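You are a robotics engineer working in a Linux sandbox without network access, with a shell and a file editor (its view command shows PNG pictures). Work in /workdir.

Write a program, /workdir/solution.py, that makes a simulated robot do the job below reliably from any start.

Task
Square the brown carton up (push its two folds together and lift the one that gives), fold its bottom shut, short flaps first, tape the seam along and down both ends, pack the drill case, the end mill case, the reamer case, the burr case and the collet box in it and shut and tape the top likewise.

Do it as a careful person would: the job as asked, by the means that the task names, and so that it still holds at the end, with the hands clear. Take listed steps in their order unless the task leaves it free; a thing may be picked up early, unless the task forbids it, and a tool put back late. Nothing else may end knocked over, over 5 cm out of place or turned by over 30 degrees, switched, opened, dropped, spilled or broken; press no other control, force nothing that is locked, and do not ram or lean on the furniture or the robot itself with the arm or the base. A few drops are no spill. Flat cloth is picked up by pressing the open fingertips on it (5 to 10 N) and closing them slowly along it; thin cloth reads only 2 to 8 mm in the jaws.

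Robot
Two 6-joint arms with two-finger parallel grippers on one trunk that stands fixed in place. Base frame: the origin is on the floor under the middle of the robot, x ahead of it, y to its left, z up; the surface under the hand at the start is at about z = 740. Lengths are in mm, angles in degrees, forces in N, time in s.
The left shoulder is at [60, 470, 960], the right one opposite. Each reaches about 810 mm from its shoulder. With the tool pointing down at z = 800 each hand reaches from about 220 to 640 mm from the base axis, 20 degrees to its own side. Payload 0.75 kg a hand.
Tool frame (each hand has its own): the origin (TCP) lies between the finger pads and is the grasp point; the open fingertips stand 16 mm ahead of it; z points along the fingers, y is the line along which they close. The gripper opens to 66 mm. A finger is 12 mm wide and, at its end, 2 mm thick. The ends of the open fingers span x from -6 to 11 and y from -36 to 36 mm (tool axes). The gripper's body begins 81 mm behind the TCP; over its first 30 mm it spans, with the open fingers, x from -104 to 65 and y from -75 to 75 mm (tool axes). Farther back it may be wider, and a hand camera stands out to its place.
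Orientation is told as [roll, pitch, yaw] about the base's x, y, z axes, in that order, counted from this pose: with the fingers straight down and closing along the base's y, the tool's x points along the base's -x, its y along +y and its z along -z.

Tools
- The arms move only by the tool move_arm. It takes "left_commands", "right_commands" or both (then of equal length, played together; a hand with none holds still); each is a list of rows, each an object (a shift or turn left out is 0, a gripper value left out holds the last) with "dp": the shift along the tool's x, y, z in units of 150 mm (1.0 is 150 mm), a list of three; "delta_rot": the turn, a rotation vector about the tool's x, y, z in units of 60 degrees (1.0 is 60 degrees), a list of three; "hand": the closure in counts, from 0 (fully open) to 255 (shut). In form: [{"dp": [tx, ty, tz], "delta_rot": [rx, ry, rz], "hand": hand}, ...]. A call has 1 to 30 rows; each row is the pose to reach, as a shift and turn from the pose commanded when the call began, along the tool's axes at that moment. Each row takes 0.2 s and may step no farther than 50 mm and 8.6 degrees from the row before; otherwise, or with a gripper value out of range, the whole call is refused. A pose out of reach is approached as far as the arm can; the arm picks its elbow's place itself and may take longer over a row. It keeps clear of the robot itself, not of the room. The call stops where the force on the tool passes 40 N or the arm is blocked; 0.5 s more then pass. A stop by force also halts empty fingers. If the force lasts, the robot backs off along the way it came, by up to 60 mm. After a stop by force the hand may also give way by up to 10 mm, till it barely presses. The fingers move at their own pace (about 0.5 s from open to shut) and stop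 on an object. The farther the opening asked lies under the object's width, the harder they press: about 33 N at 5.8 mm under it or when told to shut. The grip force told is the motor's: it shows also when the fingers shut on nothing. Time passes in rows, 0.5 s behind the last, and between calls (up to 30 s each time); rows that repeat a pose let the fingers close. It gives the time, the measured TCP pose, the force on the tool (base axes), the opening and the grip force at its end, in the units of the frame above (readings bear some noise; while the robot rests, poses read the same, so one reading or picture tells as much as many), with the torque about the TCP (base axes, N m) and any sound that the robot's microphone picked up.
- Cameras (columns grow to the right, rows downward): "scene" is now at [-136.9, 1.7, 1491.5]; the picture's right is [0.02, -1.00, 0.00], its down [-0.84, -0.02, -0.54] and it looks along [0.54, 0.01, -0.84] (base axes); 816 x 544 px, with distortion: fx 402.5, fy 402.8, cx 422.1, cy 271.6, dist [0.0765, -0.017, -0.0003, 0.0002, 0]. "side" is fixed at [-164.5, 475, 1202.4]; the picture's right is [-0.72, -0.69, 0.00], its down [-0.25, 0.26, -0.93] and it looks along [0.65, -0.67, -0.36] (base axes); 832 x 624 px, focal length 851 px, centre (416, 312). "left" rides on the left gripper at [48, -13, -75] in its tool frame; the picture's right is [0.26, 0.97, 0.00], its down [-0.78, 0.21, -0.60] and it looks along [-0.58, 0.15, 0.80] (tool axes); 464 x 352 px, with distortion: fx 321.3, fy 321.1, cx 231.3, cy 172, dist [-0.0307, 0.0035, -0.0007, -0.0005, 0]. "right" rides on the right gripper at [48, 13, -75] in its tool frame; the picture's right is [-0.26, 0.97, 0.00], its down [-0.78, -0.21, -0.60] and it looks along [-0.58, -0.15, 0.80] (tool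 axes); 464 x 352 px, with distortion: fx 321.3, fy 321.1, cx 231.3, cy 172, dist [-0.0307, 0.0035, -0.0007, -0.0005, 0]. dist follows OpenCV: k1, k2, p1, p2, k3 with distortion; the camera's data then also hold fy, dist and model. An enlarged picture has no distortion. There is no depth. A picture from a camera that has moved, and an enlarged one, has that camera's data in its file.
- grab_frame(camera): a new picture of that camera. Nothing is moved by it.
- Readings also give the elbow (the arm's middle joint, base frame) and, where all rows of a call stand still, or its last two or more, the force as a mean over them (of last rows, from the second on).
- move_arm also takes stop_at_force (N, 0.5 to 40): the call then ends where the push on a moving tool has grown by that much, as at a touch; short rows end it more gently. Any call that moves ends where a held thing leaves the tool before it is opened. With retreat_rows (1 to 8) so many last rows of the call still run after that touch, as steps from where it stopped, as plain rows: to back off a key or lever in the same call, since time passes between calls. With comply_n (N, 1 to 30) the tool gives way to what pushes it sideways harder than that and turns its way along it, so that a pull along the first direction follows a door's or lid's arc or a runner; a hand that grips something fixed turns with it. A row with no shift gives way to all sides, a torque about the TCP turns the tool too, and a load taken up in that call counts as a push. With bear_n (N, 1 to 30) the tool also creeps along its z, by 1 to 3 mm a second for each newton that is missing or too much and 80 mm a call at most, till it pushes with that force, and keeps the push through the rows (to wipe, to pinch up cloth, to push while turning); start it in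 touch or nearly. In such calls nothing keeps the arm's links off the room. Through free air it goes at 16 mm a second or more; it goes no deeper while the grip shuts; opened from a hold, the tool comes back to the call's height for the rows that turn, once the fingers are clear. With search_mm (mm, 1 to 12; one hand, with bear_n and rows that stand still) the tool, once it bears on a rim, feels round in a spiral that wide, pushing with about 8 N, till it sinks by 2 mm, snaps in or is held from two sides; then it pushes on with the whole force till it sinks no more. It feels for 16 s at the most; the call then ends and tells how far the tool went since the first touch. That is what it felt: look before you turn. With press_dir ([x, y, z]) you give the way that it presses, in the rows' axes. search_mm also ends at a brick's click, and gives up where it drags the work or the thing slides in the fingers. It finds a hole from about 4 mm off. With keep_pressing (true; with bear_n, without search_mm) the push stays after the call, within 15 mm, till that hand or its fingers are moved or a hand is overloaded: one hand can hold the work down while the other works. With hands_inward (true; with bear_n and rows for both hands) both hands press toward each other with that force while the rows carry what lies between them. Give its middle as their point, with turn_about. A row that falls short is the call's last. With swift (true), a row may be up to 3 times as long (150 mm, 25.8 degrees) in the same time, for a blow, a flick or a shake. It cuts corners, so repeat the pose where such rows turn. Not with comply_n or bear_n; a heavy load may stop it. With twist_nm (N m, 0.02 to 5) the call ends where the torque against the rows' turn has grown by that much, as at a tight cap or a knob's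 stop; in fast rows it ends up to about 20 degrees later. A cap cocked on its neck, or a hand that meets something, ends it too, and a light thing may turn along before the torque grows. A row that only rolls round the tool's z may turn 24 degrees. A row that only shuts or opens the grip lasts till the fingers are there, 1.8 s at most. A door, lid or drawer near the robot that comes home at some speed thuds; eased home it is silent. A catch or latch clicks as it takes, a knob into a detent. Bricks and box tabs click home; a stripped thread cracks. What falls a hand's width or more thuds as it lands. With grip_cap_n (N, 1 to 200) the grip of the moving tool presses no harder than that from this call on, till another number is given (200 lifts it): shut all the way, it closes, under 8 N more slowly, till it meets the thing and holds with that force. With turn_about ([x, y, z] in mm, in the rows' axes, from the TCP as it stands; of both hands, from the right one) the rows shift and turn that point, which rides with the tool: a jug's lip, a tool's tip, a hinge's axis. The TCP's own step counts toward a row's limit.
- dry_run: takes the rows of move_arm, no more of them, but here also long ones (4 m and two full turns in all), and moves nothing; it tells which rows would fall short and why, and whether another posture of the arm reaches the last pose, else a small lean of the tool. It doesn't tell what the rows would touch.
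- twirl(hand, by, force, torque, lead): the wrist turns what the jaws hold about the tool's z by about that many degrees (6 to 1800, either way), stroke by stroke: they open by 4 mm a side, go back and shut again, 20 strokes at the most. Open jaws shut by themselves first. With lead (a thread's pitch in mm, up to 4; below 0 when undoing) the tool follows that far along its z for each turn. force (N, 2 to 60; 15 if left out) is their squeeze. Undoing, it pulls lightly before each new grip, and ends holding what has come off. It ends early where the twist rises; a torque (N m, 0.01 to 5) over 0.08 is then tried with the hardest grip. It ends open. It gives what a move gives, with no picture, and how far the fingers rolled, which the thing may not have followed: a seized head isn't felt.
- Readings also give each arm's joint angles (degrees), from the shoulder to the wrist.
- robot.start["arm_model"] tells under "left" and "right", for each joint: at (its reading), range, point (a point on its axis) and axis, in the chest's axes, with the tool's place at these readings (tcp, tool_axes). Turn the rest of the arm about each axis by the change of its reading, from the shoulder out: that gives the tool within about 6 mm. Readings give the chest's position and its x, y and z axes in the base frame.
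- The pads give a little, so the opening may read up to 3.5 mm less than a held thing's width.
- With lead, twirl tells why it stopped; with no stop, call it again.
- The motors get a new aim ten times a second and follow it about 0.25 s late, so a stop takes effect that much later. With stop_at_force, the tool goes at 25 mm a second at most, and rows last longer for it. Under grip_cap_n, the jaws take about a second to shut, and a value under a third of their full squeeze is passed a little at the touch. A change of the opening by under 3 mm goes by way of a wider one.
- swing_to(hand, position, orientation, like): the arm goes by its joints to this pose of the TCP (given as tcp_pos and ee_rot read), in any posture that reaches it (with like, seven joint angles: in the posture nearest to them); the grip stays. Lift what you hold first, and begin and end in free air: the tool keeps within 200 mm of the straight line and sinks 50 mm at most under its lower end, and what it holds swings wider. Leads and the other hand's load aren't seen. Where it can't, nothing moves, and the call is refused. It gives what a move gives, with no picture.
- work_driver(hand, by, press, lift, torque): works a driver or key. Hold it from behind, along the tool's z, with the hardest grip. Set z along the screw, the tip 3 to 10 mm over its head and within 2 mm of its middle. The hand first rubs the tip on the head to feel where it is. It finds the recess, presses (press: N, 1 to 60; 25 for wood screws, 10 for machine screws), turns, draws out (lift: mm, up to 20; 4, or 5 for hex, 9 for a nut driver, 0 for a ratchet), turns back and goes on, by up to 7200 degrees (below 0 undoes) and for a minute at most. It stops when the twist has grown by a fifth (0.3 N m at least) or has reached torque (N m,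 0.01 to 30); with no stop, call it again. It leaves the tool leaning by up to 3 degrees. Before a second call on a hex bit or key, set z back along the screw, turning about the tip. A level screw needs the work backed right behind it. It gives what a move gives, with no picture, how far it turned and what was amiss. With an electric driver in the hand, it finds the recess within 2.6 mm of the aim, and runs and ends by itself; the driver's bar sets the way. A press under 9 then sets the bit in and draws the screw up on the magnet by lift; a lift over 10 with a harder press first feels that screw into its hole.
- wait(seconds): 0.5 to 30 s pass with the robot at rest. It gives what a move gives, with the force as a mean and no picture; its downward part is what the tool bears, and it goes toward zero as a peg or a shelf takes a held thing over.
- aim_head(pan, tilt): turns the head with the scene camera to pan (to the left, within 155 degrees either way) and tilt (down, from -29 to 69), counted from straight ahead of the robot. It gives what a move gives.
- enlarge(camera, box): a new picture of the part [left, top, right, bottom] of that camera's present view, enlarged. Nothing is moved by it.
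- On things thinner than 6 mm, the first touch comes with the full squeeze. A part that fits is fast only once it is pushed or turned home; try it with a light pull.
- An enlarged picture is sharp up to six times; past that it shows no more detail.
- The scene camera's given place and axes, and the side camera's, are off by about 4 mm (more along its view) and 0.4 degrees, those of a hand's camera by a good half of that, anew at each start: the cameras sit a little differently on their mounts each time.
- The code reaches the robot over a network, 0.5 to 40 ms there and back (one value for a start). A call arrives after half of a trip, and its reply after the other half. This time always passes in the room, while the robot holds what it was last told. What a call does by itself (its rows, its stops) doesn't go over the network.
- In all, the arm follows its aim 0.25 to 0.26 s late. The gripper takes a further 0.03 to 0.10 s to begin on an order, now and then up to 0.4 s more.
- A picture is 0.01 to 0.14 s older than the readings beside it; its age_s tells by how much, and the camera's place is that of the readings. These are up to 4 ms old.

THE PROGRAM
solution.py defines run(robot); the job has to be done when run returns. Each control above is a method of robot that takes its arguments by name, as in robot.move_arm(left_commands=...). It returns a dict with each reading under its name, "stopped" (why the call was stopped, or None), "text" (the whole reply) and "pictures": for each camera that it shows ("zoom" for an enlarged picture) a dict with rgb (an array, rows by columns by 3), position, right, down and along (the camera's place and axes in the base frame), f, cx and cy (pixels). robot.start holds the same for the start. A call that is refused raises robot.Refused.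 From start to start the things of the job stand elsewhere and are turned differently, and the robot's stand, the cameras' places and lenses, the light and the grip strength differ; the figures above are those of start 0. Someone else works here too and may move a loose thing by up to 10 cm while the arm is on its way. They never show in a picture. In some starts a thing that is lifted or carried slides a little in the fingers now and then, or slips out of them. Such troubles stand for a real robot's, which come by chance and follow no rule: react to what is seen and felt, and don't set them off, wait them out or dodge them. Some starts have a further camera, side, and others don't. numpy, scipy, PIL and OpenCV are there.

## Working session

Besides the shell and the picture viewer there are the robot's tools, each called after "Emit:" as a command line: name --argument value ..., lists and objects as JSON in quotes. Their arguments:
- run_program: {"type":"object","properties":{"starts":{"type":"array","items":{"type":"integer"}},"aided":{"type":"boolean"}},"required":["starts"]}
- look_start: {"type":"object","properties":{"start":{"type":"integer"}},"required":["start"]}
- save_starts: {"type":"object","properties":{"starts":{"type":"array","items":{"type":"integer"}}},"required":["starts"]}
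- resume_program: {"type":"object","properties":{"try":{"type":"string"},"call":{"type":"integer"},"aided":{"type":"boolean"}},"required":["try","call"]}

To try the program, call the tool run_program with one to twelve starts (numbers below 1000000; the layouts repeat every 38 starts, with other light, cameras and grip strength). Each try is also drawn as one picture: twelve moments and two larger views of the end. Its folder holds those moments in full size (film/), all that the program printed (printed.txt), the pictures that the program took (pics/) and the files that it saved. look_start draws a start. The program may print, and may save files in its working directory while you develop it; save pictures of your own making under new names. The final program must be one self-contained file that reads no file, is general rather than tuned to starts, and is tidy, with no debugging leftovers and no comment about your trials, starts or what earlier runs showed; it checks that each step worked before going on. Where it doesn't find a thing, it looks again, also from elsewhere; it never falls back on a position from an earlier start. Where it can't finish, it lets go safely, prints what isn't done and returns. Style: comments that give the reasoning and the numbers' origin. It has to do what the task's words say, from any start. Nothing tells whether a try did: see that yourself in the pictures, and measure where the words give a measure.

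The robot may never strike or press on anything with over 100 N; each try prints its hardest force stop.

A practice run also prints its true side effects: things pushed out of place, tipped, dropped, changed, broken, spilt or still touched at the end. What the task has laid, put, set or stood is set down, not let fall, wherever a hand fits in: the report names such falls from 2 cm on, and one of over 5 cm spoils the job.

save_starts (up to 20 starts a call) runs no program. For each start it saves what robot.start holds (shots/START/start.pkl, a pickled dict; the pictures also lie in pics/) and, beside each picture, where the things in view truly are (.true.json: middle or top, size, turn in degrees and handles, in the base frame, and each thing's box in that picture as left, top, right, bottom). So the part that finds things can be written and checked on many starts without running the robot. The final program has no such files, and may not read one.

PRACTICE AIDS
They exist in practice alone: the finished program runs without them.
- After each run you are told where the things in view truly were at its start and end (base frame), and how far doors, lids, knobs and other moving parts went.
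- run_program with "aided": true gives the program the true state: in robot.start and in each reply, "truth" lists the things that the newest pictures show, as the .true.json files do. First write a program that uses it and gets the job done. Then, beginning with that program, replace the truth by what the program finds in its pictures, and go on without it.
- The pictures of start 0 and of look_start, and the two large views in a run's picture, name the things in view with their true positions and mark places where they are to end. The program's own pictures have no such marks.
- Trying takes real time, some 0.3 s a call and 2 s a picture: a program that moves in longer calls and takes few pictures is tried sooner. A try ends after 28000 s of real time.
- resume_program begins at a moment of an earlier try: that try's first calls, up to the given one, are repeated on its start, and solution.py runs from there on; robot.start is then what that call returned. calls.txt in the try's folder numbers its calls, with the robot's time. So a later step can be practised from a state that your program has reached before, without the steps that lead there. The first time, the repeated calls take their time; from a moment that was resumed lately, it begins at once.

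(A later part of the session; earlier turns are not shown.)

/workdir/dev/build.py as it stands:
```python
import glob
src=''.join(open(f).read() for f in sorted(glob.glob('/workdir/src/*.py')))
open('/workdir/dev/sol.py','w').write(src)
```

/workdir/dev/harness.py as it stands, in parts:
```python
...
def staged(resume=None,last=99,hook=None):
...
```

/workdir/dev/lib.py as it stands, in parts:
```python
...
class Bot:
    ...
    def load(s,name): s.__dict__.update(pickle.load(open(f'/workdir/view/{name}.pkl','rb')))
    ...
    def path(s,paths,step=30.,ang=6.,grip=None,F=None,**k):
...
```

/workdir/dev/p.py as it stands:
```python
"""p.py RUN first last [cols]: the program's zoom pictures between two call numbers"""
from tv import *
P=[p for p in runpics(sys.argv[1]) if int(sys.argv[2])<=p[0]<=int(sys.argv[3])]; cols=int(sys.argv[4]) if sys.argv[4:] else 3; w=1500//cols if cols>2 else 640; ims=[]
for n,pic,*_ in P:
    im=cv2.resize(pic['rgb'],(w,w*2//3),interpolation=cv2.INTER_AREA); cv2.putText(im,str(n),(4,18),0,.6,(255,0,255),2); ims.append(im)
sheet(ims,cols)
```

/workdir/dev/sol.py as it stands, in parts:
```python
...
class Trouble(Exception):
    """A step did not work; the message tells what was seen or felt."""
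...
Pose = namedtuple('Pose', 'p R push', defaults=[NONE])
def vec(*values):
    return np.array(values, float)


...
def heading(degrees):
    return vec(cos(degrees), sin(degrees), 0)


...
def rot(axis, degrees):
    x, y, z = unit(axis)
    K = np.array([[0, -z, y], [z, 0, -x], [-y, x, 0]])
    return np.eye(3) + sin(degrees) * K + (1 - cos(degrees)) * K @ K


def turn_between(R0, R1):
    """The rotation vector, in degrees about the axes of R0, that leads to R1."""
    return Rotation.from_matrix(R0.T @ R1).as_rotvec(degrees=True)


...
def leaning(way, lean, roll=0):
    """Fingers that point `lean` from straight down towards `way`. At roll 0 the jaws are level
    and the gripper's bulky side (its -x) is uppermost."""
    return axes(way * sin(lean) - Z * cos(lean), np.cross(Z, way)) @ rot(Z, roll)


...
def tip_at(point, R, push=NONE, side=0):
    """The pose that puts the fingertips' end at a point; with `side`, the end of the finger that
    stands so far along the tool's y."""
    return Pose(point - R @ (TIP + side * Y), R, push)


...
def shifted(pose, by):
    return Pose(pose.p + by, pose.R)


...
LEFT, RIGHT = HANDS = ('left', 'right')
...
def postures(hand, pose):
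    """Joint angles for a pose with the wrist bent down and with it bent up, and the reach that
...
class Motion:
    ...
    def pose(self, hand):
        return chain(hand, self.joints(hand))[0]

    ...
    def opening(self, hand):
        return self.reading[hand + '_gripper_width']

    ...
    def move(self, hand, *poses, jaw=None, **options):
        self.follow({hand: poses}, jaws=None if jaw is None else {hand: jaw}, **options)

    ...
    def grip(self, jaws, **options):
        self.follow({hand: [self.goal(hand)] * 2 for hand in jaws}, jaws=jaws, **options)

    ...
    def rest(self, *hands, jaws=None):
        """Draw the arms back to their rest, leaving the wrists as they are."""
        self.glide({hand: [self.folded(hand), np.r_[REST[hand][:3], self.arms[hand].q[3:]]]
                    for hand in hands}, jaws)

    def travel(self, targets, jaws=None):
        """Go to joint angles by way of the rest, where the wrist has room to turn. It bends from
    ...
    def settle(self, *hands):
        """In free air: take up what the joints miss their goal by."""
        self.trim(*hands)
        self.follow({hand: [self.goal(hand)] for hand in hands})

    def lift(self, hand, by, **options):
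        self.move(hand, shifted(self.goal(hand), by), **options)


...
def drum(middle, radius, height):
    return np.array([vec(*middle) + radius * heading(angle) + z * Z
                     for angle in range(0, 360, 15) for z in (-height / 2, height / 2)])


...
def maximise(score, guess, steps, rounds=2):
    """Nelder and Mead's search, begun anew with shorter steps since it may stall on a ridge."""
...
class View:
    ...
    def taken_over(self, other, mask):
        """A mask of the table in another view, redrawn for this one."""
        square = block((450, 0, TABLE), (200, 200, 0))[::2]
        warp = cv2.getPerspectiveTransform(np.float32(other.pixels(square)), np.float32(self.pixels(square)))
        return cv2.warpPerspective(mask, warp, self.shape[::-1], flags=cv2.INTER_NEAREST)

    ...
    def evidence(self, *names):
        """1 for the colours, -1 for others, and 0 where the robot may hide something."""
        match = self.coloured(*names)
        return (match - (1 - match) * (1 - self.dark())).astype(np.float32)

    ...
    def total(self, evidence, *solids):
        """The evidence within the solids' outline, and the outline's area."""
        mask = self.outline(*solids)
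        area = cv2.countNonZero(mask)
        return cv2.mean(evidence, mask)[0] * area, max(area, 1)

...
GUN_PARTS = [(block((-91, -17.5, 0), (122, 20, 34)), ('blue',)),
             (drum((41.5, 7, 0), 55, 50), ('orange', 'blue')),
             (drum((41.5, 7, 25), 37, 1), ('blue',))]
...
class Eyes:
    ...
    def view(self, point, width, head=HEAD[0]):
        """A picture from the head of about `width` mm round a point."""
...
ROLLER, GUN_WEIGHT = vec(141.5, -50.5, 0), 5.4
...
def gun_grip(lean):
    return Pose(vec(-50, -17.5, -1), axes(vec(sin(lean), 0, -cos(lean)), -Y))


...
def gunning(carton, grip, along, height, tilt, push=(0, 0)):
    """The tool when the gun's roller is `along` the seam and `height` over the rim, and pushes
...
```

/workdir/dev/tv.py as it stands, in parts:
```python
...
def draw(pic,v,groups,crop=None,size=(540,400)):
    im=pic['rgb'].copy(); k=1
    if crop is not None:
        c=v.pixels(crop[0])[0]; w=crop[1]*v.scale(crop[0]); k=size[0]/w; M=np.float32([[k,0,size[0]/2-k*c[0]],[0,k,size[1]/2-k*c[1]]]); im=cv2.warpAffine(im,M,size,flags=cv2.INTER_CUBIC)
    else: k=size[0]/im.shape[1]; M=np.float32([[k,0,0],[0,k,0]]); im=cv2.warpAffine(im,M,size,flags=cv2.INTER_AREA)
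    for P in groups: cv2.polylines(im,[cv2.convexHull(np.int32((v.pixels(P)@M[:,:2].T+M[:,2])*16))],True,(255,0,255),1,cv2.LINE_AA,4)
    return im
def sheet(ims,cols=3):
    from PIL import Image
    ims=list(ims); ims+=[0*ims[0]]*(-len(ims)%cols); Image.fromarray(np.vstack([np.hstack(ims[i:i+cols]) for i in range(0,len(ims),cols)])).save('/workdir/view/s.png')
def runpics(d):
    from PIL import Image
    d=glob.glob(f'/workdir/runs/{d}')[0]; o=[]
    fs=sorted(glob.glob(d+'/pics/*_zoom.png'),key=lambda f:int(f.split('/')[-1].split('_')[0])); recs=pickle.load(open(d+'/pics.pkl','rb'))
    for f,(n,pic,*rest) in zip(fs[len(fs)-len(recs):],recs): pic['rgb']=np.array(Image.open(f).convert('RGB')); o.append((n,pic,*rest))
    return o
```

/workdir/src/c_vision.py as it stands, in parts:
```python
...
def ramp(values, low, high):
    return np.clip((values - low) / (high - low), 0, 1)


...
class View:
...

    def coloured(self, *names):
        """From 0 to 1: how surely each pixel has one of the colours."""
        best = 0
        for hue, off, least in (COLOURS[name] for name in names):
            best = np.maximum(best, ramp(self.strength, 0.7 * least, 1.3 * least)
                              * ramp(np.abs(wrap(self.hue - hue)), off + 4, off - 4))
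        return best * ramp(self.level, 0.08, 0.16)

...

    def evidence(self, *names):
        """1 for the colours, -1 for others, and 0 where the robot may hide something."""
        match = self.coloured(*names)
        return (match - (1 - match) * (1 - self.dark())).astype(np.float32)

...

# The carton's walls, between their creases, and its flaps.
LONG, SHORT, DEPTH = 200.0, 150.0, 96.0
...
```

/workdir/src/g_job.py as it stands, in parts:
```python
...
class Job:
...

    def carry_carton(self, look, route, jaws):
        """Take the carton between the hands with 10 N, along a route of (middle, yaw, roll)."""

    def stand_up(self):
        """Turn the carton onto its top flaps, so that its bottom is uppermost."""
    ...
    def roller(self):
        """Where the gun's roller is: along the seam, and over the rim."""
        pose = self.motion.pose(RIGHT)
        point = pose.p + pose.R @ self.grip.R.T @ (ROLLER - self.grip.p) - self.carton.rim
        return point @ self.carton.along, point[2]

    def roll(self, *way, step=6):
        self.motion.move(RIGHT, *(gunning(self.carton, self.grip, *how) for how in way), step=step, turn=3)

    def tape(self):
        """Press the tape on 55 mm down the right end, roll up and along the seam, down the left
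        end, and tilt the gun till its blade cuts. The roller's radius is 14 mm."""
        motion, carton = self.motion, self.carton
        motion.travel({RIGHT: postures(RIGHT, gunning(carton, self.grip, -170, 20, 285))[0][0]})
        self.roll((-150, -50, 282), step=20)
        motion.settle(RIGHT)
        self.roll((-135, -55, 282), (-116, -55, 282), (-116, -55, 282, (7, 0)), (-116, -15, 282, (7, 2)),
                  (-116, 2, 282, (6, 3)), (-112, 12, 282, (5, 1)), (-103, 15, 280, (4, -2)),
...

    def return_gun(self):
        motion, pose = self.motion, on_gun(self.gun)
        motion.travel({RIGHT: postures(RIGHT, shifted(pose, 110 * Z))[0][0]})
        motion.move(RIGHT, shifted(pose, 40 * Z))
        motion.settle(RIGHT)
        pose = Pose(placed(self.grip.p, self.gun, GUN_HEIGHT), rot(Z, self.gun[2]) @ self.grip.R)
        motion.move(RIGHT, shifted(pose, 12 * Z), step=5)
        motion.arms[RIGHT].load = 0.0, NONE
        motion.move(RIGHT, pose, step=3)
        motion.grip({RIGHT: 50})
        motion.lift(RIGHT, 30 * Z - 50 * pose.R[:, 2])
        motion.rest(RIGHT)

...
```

Emit:
resume_program --try "049_start34" --call 160 --aided true

```text
start 34: the program ran to its end; ended at 406 s after 35 calls; force stops 0; side effects: pk carton back bottom is still touched; pk carton front bottom is still touched; pk gun is still touched; picture: runs/051_start34/film.png
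truly, at the start (base frame, mm): brown carton middle [416.0, -64.0, 742.0], turned -77.0 degrees; drill case middle [472.0, 144.0, 751.0], turned -87.0 degrees; brown carton inside top [375.0, -74.0, 818.0], turned -77.0 degrees; end mill case middle [502.0, 323.0, 752.0], turned -127.0 degrees; reamer case middle [638.0, 231.0, 753.0], turned 14.0 degrees; burr case middle [320.0, 191.0, 750.0], turned -66.0 degrees; collet box middle [614.0, 320.0, 764.0], turned -37.0 degrees; brown carton left bottom flap middle [330.0, -58.0, 748.0], turned to 0.0 degrees (shut 90.0, open 0.0); brown carton front bottom flap middle [332.0, -84.0, 742.0], turned to 0.0 degrees (shut 90.0, open 0.0); brown carton back bottom flap middle [366.0, -230.0, 751.0], turned to 0.0 degrees (shut 90.0, open 0.0); brown carton left wall middle [411.0, -40.0, 748.0], turned to 2.0 degrees (shut 90.0, open 0.0); brown carton back wall middle [450.0, -210.0, 751.0], turned to 178.0 degrees (shut 90.0, open 0.0); brown carton left top flap middle [491.0, -21.0, 748.0], turned to 0.0 degrees (shut 90.0, open 0.0); brown carton front top flap middle [500.0, -45.0, 742.0], turned to 0.0 degrees (shut 90.0, open 0.0); brown carton back top flap middle [534.0, -191.0, 751.0], turned to 0.0 degrees (shut 90.0, open 0.0)
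truly, at the end (base frame, mm): brown carton middle [331.0, -143.0, 864.0], turned -36.0 degrees; drill case middle [472.0, 144.0, 751.0], turned -87.0 degrees; brown carton inside top [376.0, -81.0, 906.0], turned -36.0 degrees; end mill case middle [502.0, 323.0, 752.0], turned -127.0 degrees; reamer case middle [589.0, 206.0, 753.0], turned -90.0 degrees; burr case middle [320.0, 191.0, 750.0], turned -66.0 degrees; collet box middle [614.0, 320.0, 764.0], turned -37.0 degrees; brown carton left bottom flap middle [325.0, -46.0, 907.0], turned to 92.4 degrees (shut 90.0, open 0.0); brown carton back bottom flap middle [402.0, -53.0, 912.0], turned to 89.9 degrees (shut 90.0, open 0.0); brown carton front bottom flap middle [353.0, -112.0, 912.0], turned to 90.3 degrees (shut 90.0, open 0.0); blue tape gun middle [576.0, -249.0, 1058.0], turned 132.0 degrees; brown carton left wall middle [295.0, -23.0, 864.0], turned to 88.1 degrees (shut 90.0, open 0.0); brown carton right bottom flap middle [430.0, -119.0, 907.0], turned to 91.8 degrees (shut 90.0, open 0.0); brown carton back wall middle [425.0, -22.0, 864.0], turned to 91.9 degrees (shut 90.0, open 0.0); brown carton left top flap middle [295.0, -23.0, 781.0], turned to 0.0 degrees (shut 90.0, open 0.0); brown carton back top flap middle [424.0, -22.0, 778.0], turned to 0.5 degrees (shut 90.0, open 0.0)
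truly, parts that move: brown carton left bottom flap turns from 90 (shut) to 0 (open) degrees: 0 at the start, 0 to 92.4 on the way, 92.4 at the end; brown carton front bottom flap turns from 90 (shut) to 0 (open) degrees: 0 at the start, 0 to 90.4 on the way, 90.3 at the end; brown carton back bottom flap turns from 90 (shut) to 0 (open) degrees: 0 at the start, 0 to 90.3 on the way, 89.9 at the end; brown carton left wall turns from 90 (shut) to 0 (open) degrees: 2 at the start, 2 to 88.2 on the way, 88.1 at the end; brown carton back wall turns from 90 (shut) to 0 (open) degrees: 178 at the start, 91.8 to 178 on the way, 91.9 at the end; brown carton left top flap turns from 90 (shut) to 0 (open) degrees: 0 at the start, 0 to 0 on the way, 0 at the end; brown carton front top flap turns from 90 (shut) to 0 (open) degrees: 0 at the start, 0 to 0 on the way, 0 at the end; brown carton back top flap turns from 90 (shut) to 0 (open) degrees: 0 at the start, -0.3 to 0.5 on the way, 0.5 at the end
```

```bash
cd /workdir; cat runs/051*/log.txt; cd dev; rm -f ../view/s.png; python3 p.py 051_start34 160 230 5
```

```text
[ 549.  -470.3    5.9]
168 down w 49.7 ([555.0, -472.0, 769.0], 6.0, 0) grip [-55.6 -15.8  -3.2] [-0.5 -3.9 -0.5] roller off [ 5.  -1.5 15.1]
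171 gripped w 21.9 ([555.0, -470.0, 769.0], 5.0, 0) grip [-55.4 -19.9  -3.6] [-0.3 -3.7 -0.6] roller off [ 4.7  1.8 14.8]
174 40 w 21.8 ([557.0, -466.0, 802.0], 7.0, 5) grip [-56.2 -19.6  -4.1] [-0.5  1.8  0.8] roller off [ 6.7  5.2 -3. ]
177 110 w 21.8 ([559.0, -463.0, 874.0], 8.0, 5) grip [-57.  -18.7  -3.7] [-0.7  1.2  0.9] roller off [ 7.6  4.9 -1.3]
181 arrived w 21.8 ([576.0, -243.0, 1055.0], 133.0, 92) grip [-56.9 -19.5  -4.6] [0.2 1.5 0.2] roller off [ 6.9  2.1 -1.3]
185 start w 21.8 ([556.0, -230.0, 983.0], 136.0, 91) grip [-58.4 -19.   -5.5] [-0.1  1.   0.4] roller off [8.7 2.7 1. ]
188 waited w 21.8 ([555.0, -231.0, 984.0], 135.0, 91) grip [-58.4 -17.9  -5.4] [-0.2  0.6  0.3] roller off [8.6 1.7 2.4]
191 240 w 21.8 ([516.0, -198.0, 1117.0], -36.0, 91) grip [-56.6 -17.3  -5.6] [-0.   1.4  0.4] roller off [ 6.9  0.7 -0.1]
194 285 w 21.8 ([576.0, -249.0, 1058.0], 132.0, 92) grip [-58.9 -19.2  -5. ] [-0.1  0.6  0.2] roller off [9.1 2.3 2. ]
```

View /workdir/view/s.png

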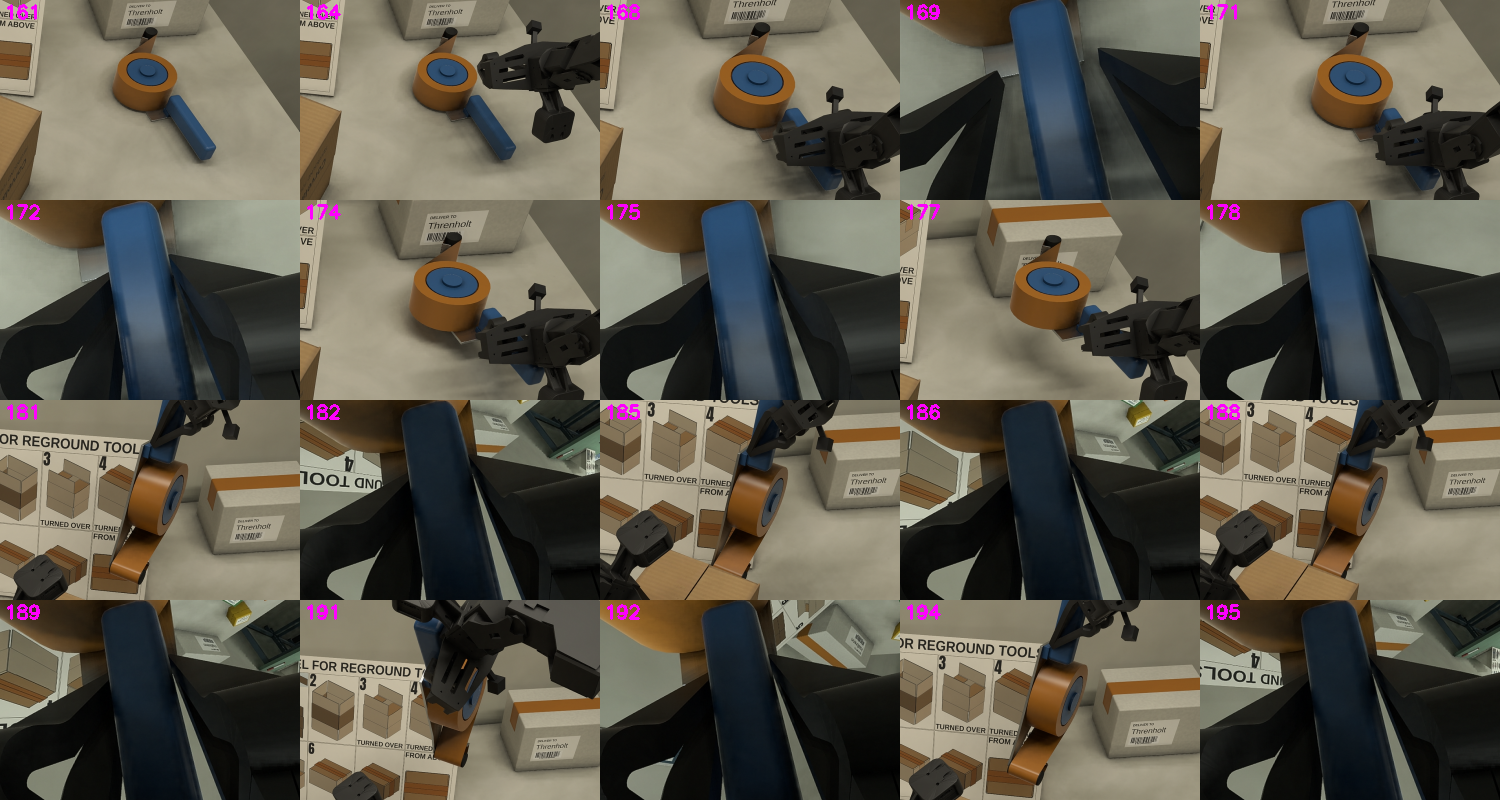

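```bash
cd /workdir/dev; cat > t9.py <<'E'
from tv import *
out=pickle.load(open('../runs/051_start34/guns.pkl','rb')); pics={n:p for n,p,*_ in runpics('051_start34')}; job=pickle.load(open('../runs/049_start34/ck6.pkl','rb'))[2]
PARTS=GUN_PARTS+[(drum(ROLLER,14,48),('orange',))]
def fit(view,pose,grip,free):
    drawn=view.taken_over(*job.eyes.backdrop)
    ev=[view.evidence(*c) for _,c in PARTS]; ev=[np.float32(np.where(e>0,e*(1-drawn*('orange' in c)),e)) for e,(_,c) in zip(ev,PARTS)]
    def gripof(x):
        v=np.zeros(4); v[free]=x
        return Pose(grip.p+v[:3],rot(Y,v[3])@grip.R)
    def pts(g,P): return pose.p+(P-g.p)@g.R@pose.R.T
    def score(x): g=gripof(x); return sum(view.total(e,pts(g,s))[0] for e,(s,_) in zip(ev,PARTS))
    x=maximise(score,np.zeros(len(free)),np.array([6,4,4,3.])[free]); g=gripof(x)
    return x,pts(g,ROLLER),[pts(g,s) for s,_ in PARTS],[np.divide(*view.total(e,pts(g,s))) for e,(s,_) in zip(ev,PARTS)]
ims=[]
for (tag,v,P,t),n in zip(out,(168,171,174,177,181,185,188,191,194)):
    for free in ([0,3],[0,2,3],[0,1,2,3]):
        x,r,S,q=fit(v,P,gun_grip(50),free); print(tag,free,x,'roller err (gun axes)',t[1].T@(r-t[0]-t[1]@ROLLER),np.array(q)*10)
        if len(free)==3 and n in(177,181,194): ims.append(draw(pics[n],v,S,(S[1].mean(0),330),(500,560)))
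sheet(ims)
E
rm -f ../view/s.png; python3 t9.py
```

```text
down [0, 3] [-1.6  3.6] roller err (gun axes) [-4.1  1.5 -2.7] [ 2.5  7.5  8.9 -2.3]
down [0, 2, 3] [ 0.1 -4.4  1.5] roller err (gun axes) [-5.7  1.5 -5.2] [ 2.6  7.6  9.4 -1.8]
down [0, 1, 2, 3] [-8.4  6.8  4.8  2.1] roller err (gun axes) [  2.5  -5.4 -12.8] [ 2.8  7.8  9.7 -1.9]
gripped [0, 3] [-5.2  1.5] roller err (gun axes) [-0.2 -1.9 -9.7] [ 2.3  7.8  9.4 -1.5]
gripped [0, 2, 3] [-5.6  1.1  2. ] roller err (gun axes) [ 0.3 -1.9 -9.1] [ 2.3  7.8  9.3 -1.6]
gripped [0, 1, 2, 3] [-20.8  12.8  18.4   2.9] roller err (gun axes) [ 15.4 -14.8 -23.1] [ 2.7  8.3  9.8 -1.9]
40 [0, 3] [-8.  -4.1] roller err (gun axes) [  1.1  -5.2 -11.2] [ 2.1  8.2  9.4 -0.8]
40 [0, 2, 3] [-7.8 -0.7 -4.5] roller err (gun axes) [  0.9  -5.2 -11.9] [ 2.2  8.2  9.5 -1. ]
40 [0, 1, 2, 3] [-14.4   5.3   5.   -4.3] roller err (gun axes) [  7.2 -10.6 -17.1] [ 2.3  8.4  9.7 -1.1]
110 [0, 3] [-9.2 -3.7] roller err (gun axes) [  1.4  -4.9 -11.5] [2.2 8.4 9.2 2.1]
110 [0, 2, 3] [-7.8 -1.6 -4.3] roller err (gun axes) [ -0.   -4.9 -11.9] [2.3 8.5 9.4 1.8]
110 [0, 1, 2, 3] [-17.    7.5   6.2  -3.7] roller err (gun axes) [  8.8 -12.5 -18.2] [2.3 8.8 9.7 1.7]
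arrived [0, 3] [-14.2  -0.4] roller err (gun axes) [ 7.3 -2.1  0.1] [ 2.4  0.2 -2.2 -1.9]
arrived [0, 2, 3] [-13.3  -5.3  -3.6] roller err (gun axes) [ 6.5 -2.  -6.2] [ 2.9  0.3 -1.9 -1.9]
arrived [0, 1, 2, 3] [ -84.  -236.    71.4    1.7] roller err (gun axes) [ 80.7 234.2 -58.6] [3.7 1.8 0.3 7.4]
start [0, 3] [17.2  1.4] roller err (gun axes) [-26.   -2.5   2.8] [ 1.1  0.4 -4.6  2.3]
start [0, 2, 3] [17.5 -7.2 -1.8] roller err (gun axes) [-26.   -2.5   0.3] [ 2.8  0.4 -3.6  1.6]
start [0, 1, 2, 3] [ -92.3 -167.5   51.7   -0.7] roller err (gun axes) [ 85.  164.6 -53.8] [ 4.4  1.8 -3.2  3.3]
waited [0, 3] [9.4 0. ] roller err (gun axes) [-18.   -1.6  -2.6] [ 1.2  0.6 -4.1  0.8]
waited [0, 2, 3] [ 9.6 -6.5 -2.6] roller err (gun axes) [-18.   -1.6  -4.4] [ 2.5  0.6 -3.1  0.3]
waited [0, 1, 2, 3] [-107.4 -201.9   66.     0.6] roller err (gun axes) [101.3 199.7 -63.9] [ 4.5  1.9 -2.3  2.6]
240 [0, 3] [ 3.2 -0.2] roller err (gun axes) [-10.1  -0.7  -0.6] [ 0.1 -0.4  0.4  7.7]
240 [0, 2, 3] [ 16.6 -10.3  -2.6] roller err (gun axes) [-23.2  -0.6   1.7] [ 0.8 -0.1  1.7  7.7]
240 [0, 1, 2, 3] [12.7 -9.5 -0.9  0.1] roller err (gun axes) [-19.6   8.8   1. ] [0.8 0.1 0.6 7.7]
285 [0, 3] [15.  2.] roller err (gun axes) [-24.2  -2.2   4. ] [ 0.1  0.8 -3.1  4.5]
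285 [0, 2, 3] [16.1 -6.9 -1.1] roller err (gun axes) [-25.   -2.2   1.2] [ 1.6  0.7 -2.4  3.9]
285 [0, 1, 2, 3] [ -87.5 -229.9   72.5    1.9] roller err (gun axes) [ 81.9 227.5 -64.2] [3.9 2.2 0.3 9.3]
```

View /workdir/view/s.png

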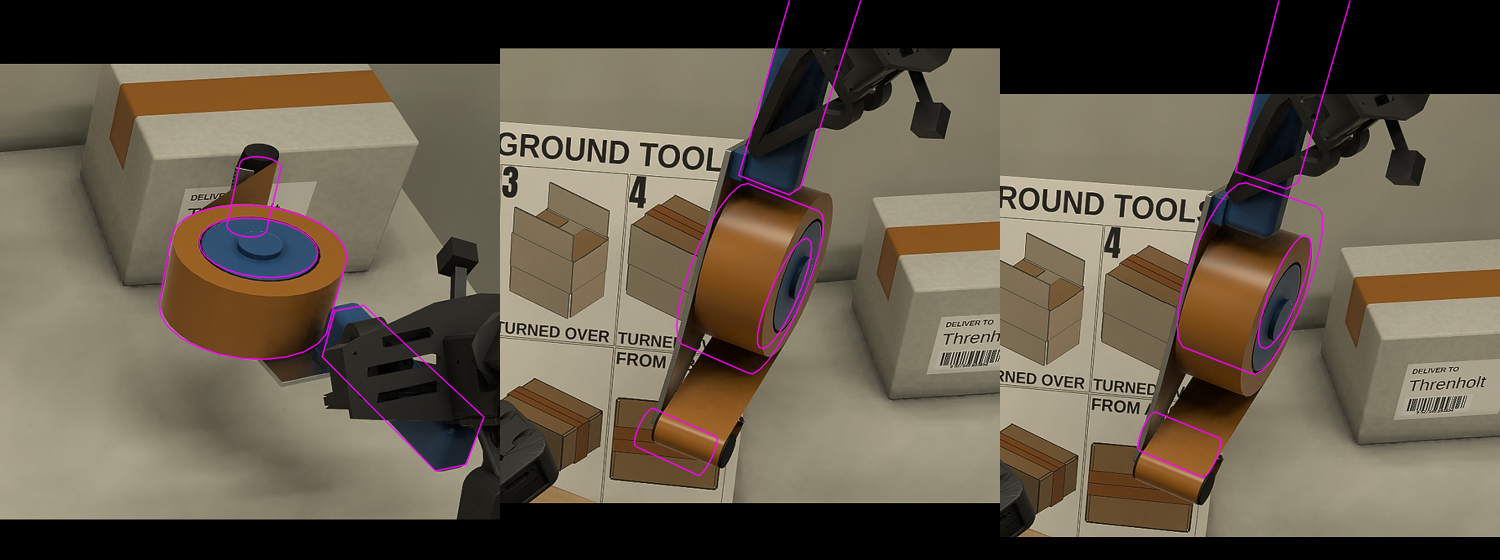

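```bash
cd /workdir/dev; cat > t10.py <<'E'
from tv import *
out=pickle.load(open('../runs/051_start34/guns.pkl','rb')); job=pickle.load(open('../runs/049_start34/ck6.pkl','rb'))[2]
v=out[4][1]; g=lambda a:np.dstack([np.uint8(np.clip(a,0,1)*255)]*3)[::2,::2]
sheet([g(v.evidence('orange')/2+.5),g(v.evidence('blue')/2+.5),g(v.taken_over(*job.eyes.backdrop)),g(v.strength),g(v.hue/360),g(v.level)])
E
rm -f ../view/s.png; python3 t10.py
```

```text
(no output)
```

View /workdir/view/s.png

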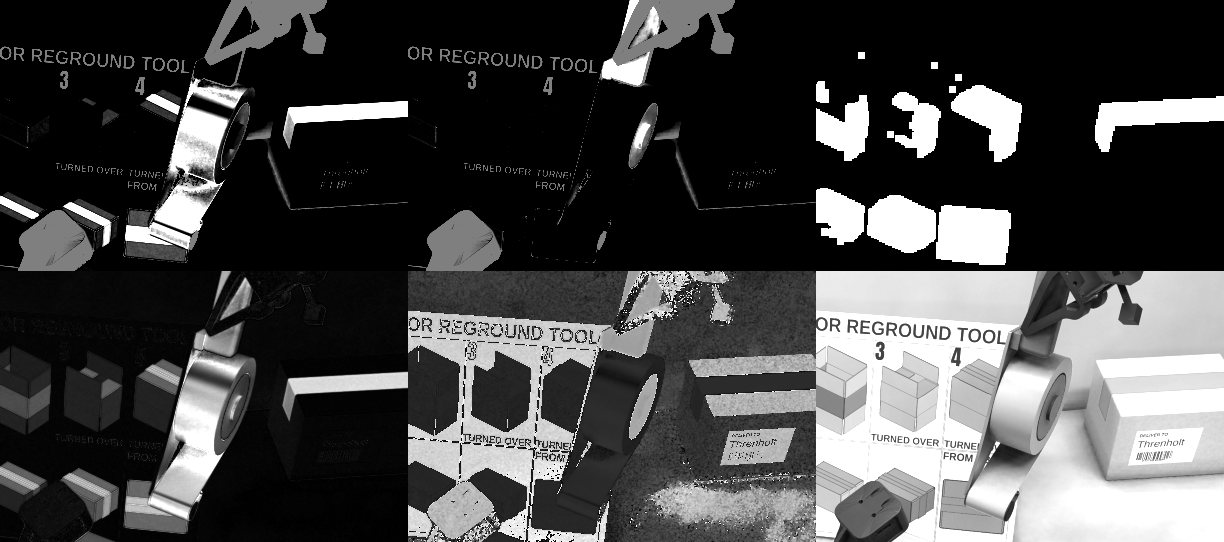

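```bash
cd /workdir/dev; python3 - <<'E'
s=open('t9.py').read()
s=s.replace("""    ev=[view.evidence(*c) for _,c in PARTS]; ev=[np.float32(np.where(e>0,e*(1-drawn*('orange' in c)),e)) for e,(_,c) in zip(ev,PARTS)]
""","""    view=copy(view); view.strength=view.strength*GAIN
    ev=[view.evidence(*c) for _,c in PARTS]; ev=[np.float32(np.where(e>0,e*(1-drawn*('orange' in c)),e)) for e,(_,c) in zip(ev,PARTS)]
""").replace("for free in ([0,3],[0,2,3],[0,1,2,3]):","for GAIN,free in ((2,[0,3]),(2,[0,2,3]),(3,[0,2,3])) if n>177 else ():").replace("n in(177,181,194)","n in(185,181,194) and GAIN==2")
open('t9.py','w').write(s)
E
rm -f ../view/s.png; python3 t9.py
```

```text
arrived [0, 3] [-1.9  1.6] roller err (gun axes) [-5.3 -2.1  6.6] [1.1 4.4 5.  0.2]
arrived [0, 2, 3] [-3.2 -6.  -1.8] roller err (gun axes) [-3.7 -2.1  1.1] [ 2.2  4.5  6.3 -0.3]
arrived [0, 2, 3] [-3.2 -5.8 -1.6] roller err (gun axes) [-3.7 -2.1  1.7] [ 2.2  4.9  6.5 -0.2]
start [0, 3] [-5.1  1.5] roller err (gun axes) [-3.8 -2.7  4.2] [1.9 3.9 4.3 8.5]
start [0, 2, 3] [-4.  -6.8 -1.7] roller err (gun axes) [-4.5 -2.7 -0.2] [3.2 4.2 6.1 8.2]
start [0, 2, 3] [-3.5 -6.4 -1.5] roller err (gun axes) [-5.1 -2.7  0.3] [3.  4.9 6.5 8.6]
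waited [0, 3] [-5.5  1.2] roller err (gun axes) [-3.2 -1.7  1.6] [2.1 3.9 4.4 8.6]
waited [0, 2, 3] [-4.3 -6.2 -1.9] roller err (gun axes) [-4.1 -1.6 -2.8] [3.2 4.2 6.  8.2]
waited [0, 2, 3] [-3.1 -6.1 -1.7] roller err (gun axes) [-5.4 -1.6 -2.1] [3.  4.9 6.6 8.5]
240 [0, 3] [-6.5 -0.1] roller err (gun axes) [-0.4 -0.7 -0.2] [1.7 1.5 3.5 6.8]
240 [0, 2, 3] [ 1.7 -6.  -1.7] roller err (gun axes) [-8.5 -0.7  0.3] [2.4 1.5 4.4 8.3]
240 [0, 2, 3] [ 0.5 -5.8 -1.6] roller err (gun axes) [-7.2 -0.7  0.4] [1.9 1.1 4.4 8.3]
285 [0, 3] [-1.3  1.6] roller err (gun axes) [-7.9 -2.3  3.3] [0.9 4.6 5.1 1.1]
285 [0, 2, 3] [-3.8 -6.2 -1.6] roller err (gun axes) [-5.1 -2.3 -1.4] [2.4 4.7 6.4 0.3]
285 [0, 2, 3] [-3.8 -5.9 -1.4] roller err (gun axes) [-5.2 -2.3 -0.9] [2.2 5.1 6.6 0.5]
```

View /workdir/view/s.png

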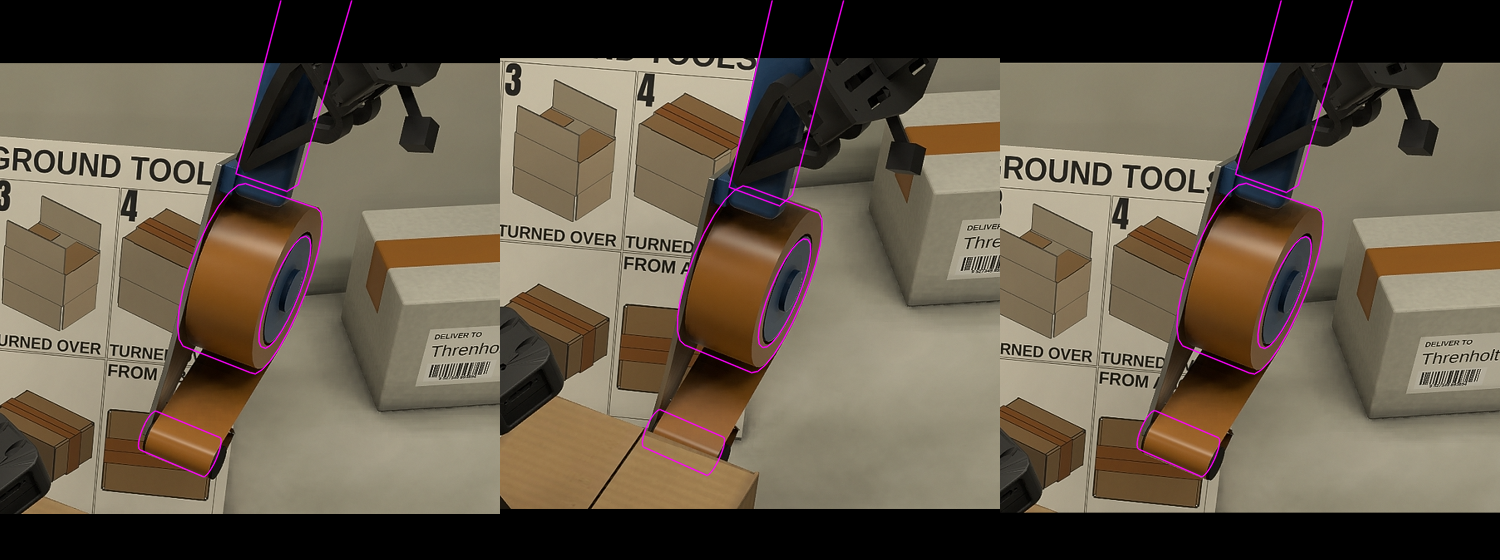

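```bash
cd /workdir; python3 - <<'E'
import re
def sub(f,a,b):
    s=open('src/'+f).read(); assert s.count(a)==1,(f,a,s.count(a)); open('src/'+f,'w').write(s.replace(a,b))
sub('c_vision.py','''    def coloured(self, *names):
        """From 0 to 1: how surely each pixel has one of the colours."""''','''    def coloured(self, *names, fade=1):
        """From 0 to 1: how surely each pixel has one of the colours, or `fade` of its strength."""''')
sub('c_vision.py','ramp(self.strength, 0.7 * least, 1.3 * least)','ramp(self.strength / fade, 0.7 * least, 1.3 * least)')
sub('c_vision.py','''    def evidence(self, *names):''','''    def evidence(self, *names, fade=1):''')
sub('c_vision.py','match = self.coloured(*names)','match = self.coloured(*names, fade=fade)')
sub('c_vision.py','''# The carton's walls, between their creases''','''def find_grip(view, pose, grip):
    """Where the tool at a pose holds the gun, in the gun's frame, or None. The flat jaws leave
    the handle free to slide and lean between them. The hanging gun is seen at a grazing angle,
    where sheen halves its colours."""
    evidence = [view.evidence(*colours, fade=0.5) for _, colours in GUN_PARTS]

    def slid(by):
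        return Pose(grip.p + vec(by[0], 0, by[1]), rot(Y, by[2]) @ grip.R)

    def totals(held):
        return np.array([view.total(part, pose.p + (solid - held.p) @ held.R @ pose.R.T)
                         for part, (solid, _) in zip(evidence, GUN_PARTS)])

    def score(by):
        return totals(slid(by))[:, 0].sum()

    guess = max((vec(x, 0, lean) for x in range(-20, 21, 10) for lean in range(-20, 21, 4)), key=score)
    held = slid(maximise(score, guess, vec(6, 4, 3)))
    found, areas = totals(held).T
    return held if (found / areas)[1:].min() > 0.2 else None


# The carton's walls, between their creases''')
s=open('src/g_job.py').read()
a=s.index('    def tape(self):'); b=s.index('    def return_gun(self):')
s=s[:a]+'''    def look_at_grip(self):
        motion = self.motion
        pose = motion.pose(RIGHT)
        grip = find_grip(self.eyes.view(pose.p - 40 * Z, 500), pose, self.grip)
        if grip is None or not 17 < motion.opening(RIGHT) < 28:
            raise Trouble('the gun is not squarely in the hand')
        self.grip = grip

    def roll_till(self, way, done, trouble):
        """Roll on in short moves until done(along, height) tells that an edge has been passed."""
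        for how in way:
            self.roll(how)
            if done(*self.roller()):
                return self.roller()
        raise Trouble(trouble)

    def tape(self):
        """Press the tape on 55 mm down the right end, roll up and along the seam, down the left
        end, and tilt the gun till its blade cuts. The roller's radius is 14 mm. Both edges are
        felt, since the roller runs ahead there."""
        motion, carton = self.motion, self.carton
        motion.travel({RIGHT: postures(RIGHT, gunning(carton, self.grip, -170, 20, 285))[0][0]})
        self.look_at_grip()
        self.roll((-150, -50, 282), step=20)
        motion.settle(RIGHT)
        self.roll((-135, -55, 282), (-116, -55, 282), (-116, -55, 282, (7, 0)), (-116, -15, 282, (7, 2)))
        wall = self.roller()[0]
        _, level = self.roll_till([(wall, height, 282, (7, 2)) for height in range(-2, 45, 6)],
                                  lambda along, _: along > wall + 9, 'the roller did not get over the first edge')
        self.roll((wall + 15, level + 3, 280, (4, -2)), (wall + 28, level + 2, 279, (4, -5)),
                  (-20, level + 2, 276, (3, -7)))
        along, level = self.roller()
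        if along < -45:
            raise Trouble('the roller did not run along the seam')
        # The tape now holds the flaps, and the left hand leaves the seam to hold the carton.
        motion.lift(LEFT, 30 * Z + 10 * carton.along)
        press = tip_at(carton.rim + 10 * carton.along - 55 * carton.across + 2 * Z,
                       leaning(-heading(carton.yaw - 55), 40, -90))
        motion.move(LEFT, shifted(press, 35 * Z), jaw=0)
        motion.move(LEFT, press, press._replace(push=-12 * Z), step=10)
        self.roll(*((along, level, tilt, (3, -7)) for along, tilt in ((20, 262), (45, 235), (70, 208), (80, 208))))
        level = self.roller()[1]
        along, _ = self.roll_till([(along, level, 208, (3, -7)) for along in range(97, 155, 7)],
                                  lambda _, height: height < level - 7, 'the roller did not drop over the far edge')
        self.roll((along + 4, level - 16, 208, (-1, -6)), (along + 4, level - 24, 208, (-6, -5)))
        self.roll((self.roller()[0], level - 66, 208, (-7, -4)))
        along, height = self.roller()
        self.roll(*((along, height, tilt, (-7, -1)) for tilt in (220, 235, 250)), (along + 35, height, 250))
        self.roll((150, 60, 255), step=20)
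        motion.lift(LEFT, 40 * Z)
        motion.rest(LEFT)
        self.roll((0, 70, 275), step=30)

'''+s[b:]
s=s.replace('''    def carry_carton(self, look, route, jaws):
        """Take the carton between the hands with 10 N, along a route of (middle, yaw, roll)."""

''','')
open('src/g_job.py','w').write(s)
E
python3 dev/build.py; cd dev; cat > t9.py <<'E'
from tv import *
out=pickle.load(open('../runs/051_start34/guns.pkl','rb'))
for (tag,v,P,t) in out[4:]:
    t0=time.time(); g=find_grip(v,P,gun_grip(50))
    print(tag,g and (g.p,turn_between(gun_grip(50).R,g.R),t[1].T@(P.p+P.R@g.R.T@(ROLLER-g.p)-t[0]-t[1]@ROLLER)),time.time()-t0)
E
python3 t9.py; cd ..; cat > solution.py <<'E'
import sys; sys.path.insert(0,'/workdir/dev')
from harness import *
run=staged('050_start34/ck7.pkl',12,gunlog)
E
```

```text
arrived (array([-53.1, -17.5,  -6.9]), array([0. , 1.8, 0. ]), array([-3.7, -2.1,  1.1])) 0.7019288539886475
start (array([-53.8, -17.5,  -7.7]), array([0., 2., 0.]), array([-4.7, -2.7, -1.2])) 0.5529317855834961
waited (array([-54.6, -17.5,  -7.1]), array([0. , 2.1, 0. ]), array([-3.9, -1.6, -3.8])) 0.6106109619140625
240 (array([-54.3, -17.5,  -6.3]), array([0. , 2.2, 0. ]), array([-2.4, -0.7, -2.3])) 0.5681238174438477
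285 (array([-54.4, -17.5,  -7. ]), array([0. , 1.6, 0. ]), array([-4.5, -2.3, -1.5])) 0.5381832122802734
```

Emit:
resume_program --try "050_start34" --call 171 --aided true

```text
start 34: the program ran to its end; ended at 580 s after 102 calls; force stops 0; side effects: none; picture: runs/052_start34/film.png
truly, at the start (base frame, mm): brown carton middle [416.0, -64.0, 742.0], turned -77.0 degrees; drill case middle [472.0, 144.0, 751.0], turned -87.0 degrees; brown carton inside top [375.0, -74.0, 818.0], turned -77.0 degrees; end mill case middle [502.0, 323.0, 752.0], turned -127.0 degrees; reamer case middle [638.0, 231.0, 753.0], turned 14.0 degrees; burr case middle [320.0, 191.0, 750.0], turned -66.0 degrees; collet box middle [614.0, 320.0, 764.0], turned -37.0 degrees; brown carton left bottom flap middle [330.0, -58.0, 748.0], turned to 0.0 degrees (shut 90.0, open 0.0); brown carton front bottom flap middle [332.0, -84.0, 742.0], turned to 0.0 degrees (shut 90.0, open 0.0); brown carton back bottom flap middle [366.0, -230.0, 751.0], turned to 0.0 degrees (shut 90.0, open 0.0); brown carton left wall middle [411.0, -40.0, 748.0], turned to 2.0 degrees (shut 90.0, open 0.0); brown carton back wall middle [450.0, -210.0, 751.0], turned to 178.0 degrees (shut 90.0, open 0.0); brown carton left top flap middle [491.0, -21.0, 748.0], turned to 0.0 degrees (shut 90.0, open 0.0); brown carton front top flap middle [500.0, -45.0, 742.0], turned to 0.0 degrees (shut 90.0, open 0.0); brown carton back top flap middle [534.0, -191.0, 751.0], turned to 0.0 degrees (shut 90.0, open 0.0)
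truly, at the end (base frame, mm): brown carton middle [429.0, 4.0, 790.0], turned -89.0 degrees; drill case middle [472.0, 144.0, 751.0], turned -87.0 degrees; brown carton inside top [352.0, 2.0, 748.0], turned -89.0 degrees; end mill case middle [502.0, 323.0, 752.0], turned -127.0 degrees; reamer case middle [589.0, 206.0, 753.0], turned -90.0 degrees; burr case middle [320.0, 191.0, 750.0], turned -66.0 degrees; collet box middle [614.0, 320.0, 764.0], turned -37.0 degrees; brown carton left top flap middle [350.0, 101.0, 872.0], turned to 0.0 degrees (shut 90.0, open 0.0); brown carton left wall middle [350.0, 101.0, 790.0], turned to 88.1 degrees (shut 90.0, open 0.0); blue tape gun middle [550.0, -466.0, 769.0], turned 6.0 degrees; brown carton front top flap middle [465.0, 4.0, 851.0], turned to -69.4 degrees (shut 90.0, open 0.0); brown carton back top flap middle [239.0, -5.0, 850.0], turned to -71.5 degrees (shut 90.0, open 0.0); brown carton left bottom flap middle [352.0, 63.0, 746.0], turned to 89.8 degrees (shut 90.0, open 0.0)
truly, parts that move: brown carton left bottom flap turns from 90 (shut) to 0 (open) degrees: 0 at the start, 0 to 92.4 on the way, 89.8 at the end; brown carton front bottom flap turns from 90 (shut) to 0 (open) degrees: 0 at the start, 0 to 90.4 on the way, 90.1 at the end; brown carton back bottom flap turns from 90 (shut) to 0 (open) degrees: 0 at the start, 0 to 90.4 on the way, 90.1 at the end; brown carton left wall turns from 90 (shut) to 0 (open) degrees: 2 at the start, 2 to 88.2 on the way, 88.1 at the end; brown carton back wall turns from 90 (shut) to 0 (open) degrees: 178 at the start, 91.8 to 178 on the way, 91.9 at the end; brown carton left top flap turns from 90 (shut) to 0 (open) degrees: 0 at the start, 0 to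 0 on the way, 0 at the end; brown carton front top flap turns from 90 (shut) to 0 (open) degrees: 0 at the start, -121.6 to 1.9 on the way, -69.4 at the end; brown carton back top flap turns from 90 (shut) to 0 (open) degrees: 0 at the start, -124.9 to 1 on the way, -71.5 at the end
```

```bash
cd /workdir; cut -c1-200 runs/052*/log.txt
```

```text
[176] [-150.  -50.  282.] read [-141.8  -51.2] true [-144.3   -6.9  -52.4] w 21.7 box [ 4.3  0.2 -0.1] 
  [178] NOTE heard: rip, rip None
[179] [-116.  -15.  282.] read [-97.7  -9.5] true [-110.8   -5.3  -14.9] w 22.2 box [ 4.6  0.4 -0.1] heard: rip, rip
[181] [-97.7  -2.  282. ] read [-88.9   3.7] true [-110.    -2.3   -4.1] w 22.8 box [ 4.7  0.4 -0.1] 
  [182] NOTE heard: rip None
[183] [-97.7   4.  282. ] read [-82.9  14.7] true [-103.7   -4.1    6.9] w 22.8 box [ 4.8  1.1 -0.1] heard: rip
  [184] NOTE heard: snap, rip None
[185] [-20.   16.7 276. ] read [-6.6 16.2] true [-8.7  5.4 14.2] w 21.6 box [ 5.   0.9 -0.1] heard: snap, rip
  [189] NOTE heard: rip, rip, rip, rip None
  [190] NOTE heard: rip None
[191] [ 80.   16.2 208. ] read [92.3 11.9] true [93.5  5.1 12.2] w 21.9 box [ 6.9  0.8 -0.2] : rip, rip, rip, ripheard: rip
  [192] NOTE heard: rip None
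[193] [ 97.   11.9 208. ] read [108.4  11.4] true [111.    4.6  12.2] w 21.9 box [ 6.9  0.8 -0.2] heard: rip
[195] [104.   11.9 208. ] read [119.7  -0.1] true [122.3   5.3  -0.9] w 21.9 box [ 6.8  0.7 -0.2] 
[197] [123.7 -12.1 208. ] read [117.6 -13.3] true [123.5   3.1 -20.1] w 21.7 box [ 6.8  0.7 -0.2] 
  [198] NOTE heard: rip None
[199] [117.6 -54.1 208. ] read [110.3 -50.5] true [123.3  -1.  -66.1] w 22.5 box [ 6.8  0.7 -0.2] heard: rip
  [200] NOTE heard: snap None
[202] [145.3 -50.5 250. ] read [137.7 -41.7] true [160.4  -2.6 -46.6] w 23.0 box [ 6.7  0.8 -0.2] heard: snap
[204] [150.  60. 255.] read [145.1  67.6] true [166.5  -2.2  65.1] w 23.0 box [ 6.7  0.8 -0.2] 
[208] [  0.  70. 275.] read [-4.3 76.7] true [ 1.8 -3.1 74.8] w 22.0 box [ 9.1 -1.8 -0.2] 
== [209] 8 tape[] t=445 cpu=5 heard 
    [328.0, -139.0, 864.0] -36.0 90 bbf=90.4 btf=1 bw=91.9 fbf=90.2 lbf=92.3 lw=88.1 rbf=91.7 rw=88.1
    true [375.2 -78.  863.8] yaw -35.9 up [-0.  0. -1.] th 88.1 | seen [381.2 -85.1 140.9  -4.3 912.   70.   70.    0.    0. ]
== [219] 9 return_gun[] t=470 cpu=5 heard 
    [328.0, -139.0, 864.0] -36.0 90 bbf=90.4 bw=91.9 fbf=90.2 lbf=92.3 lw=88.1
    true [375.3 -78.  864. ] yaw -35.9 up [ 0. -0. -1.] th 88.1 | seen [381.2 -85.1 140.9  -4.3 912.   70.   70.    0.    0. ]
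== [235] 10 turn_over[] t=519 cpu=13 heard 
    [428.0, 3.0, 790.0] -89.0 90 ftf=0.8 ltf=0
    true [351.5  -0.1 789.6] yaw -88.2 up [-0.  0.  1.] th 90 | seen [353.8  -2.   91.4   1.5 838.    0.    0.    0.    0. ]
== [254] 11 spread_long_flaps[] t=560 cpu=21 heard 
    [429.0, 4.0, 790.0] -89.0 90 btf=-71.5 ftf=-69.4 lbf=89.8 ltf=0 lw=88.1
    true [352.3  -0.7 790. ] yaw -88.6 up [-0.  0.  1.] th 88.1 | seen [347.3  -1.9  91.1   1.7 838.    0.    0.  -65.  -60. ]
Traceback (most recent call last):
  File "/workdir/dev/harness.py", line 60, in run
    try: step(*args)
         ~~~~^^^^^^^
  File "/workdir/dev/sol.py", line 1500, in pack
    layout.cases[name] = self.look_at_case(name, layout.cases[name], 400)
                         ~~~~~~~~~~~~~~~~~^^^^^^^^^^^^^^^^^^^^^^^^^^^^^^^
  File "/workdir/dev/sol.py", line 1381, in look_at_case
    return self.eyes.search(name, lambda view: find_case(view, name, point), point, width)
           ~~~~~~~~~~~~~~~~^^^^^^^^^^^^^^^^^^^^^^^^^^^^^^^^^^^^^^^^^^^^^^^^^^^^^^^^^^^^^^^
sol.Trouble: the drill case was not found
== [273] FAILED t=580 cpu=35 heard 
    [429.0, 4.0, 790.0] -89.0 90 btf=-71.5 ftf=-69.4 lbf=89.8 ltf=0 lw=88.1
    true [352.3  -0.7 790. ] yaw -88.6 up [-0.  0.  1.] th 88.1 | seen [347.5  -2.1  91.1   1.9 838.    0.    0.  -65.  -60. ]
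```

```bash
cd /workdir/dev; rm -f ../view/s.png; python3 - <<'E'
from tv import *
P={n:p for n,p,*_ in runpics('052_start34')}; print(list(P)); ims=[]
for n in [n for n in P if n in(179,183,185,195,202,209,219,235,254,255,256,257)]:
    im=cv2.resize(P[n]['rgb'],(480,320),interpolation=cv2.INTER_AREA); cv2.putText(im,str(n),(4,18),0,.6,(255,0,255),2); ims.append(im)
sheet(ims,3)
E
```

```text
[174, 176, 179, 181, 183, 185, 191, 193, 195, 197, 199, 202, 204, 208, 209, 219, 220, 223, 234, 235, 236, 239, 253, 254, 255, 256, 257, 258, 259, 260, 263, 264, 265, 268, 269, 270, 273]
```

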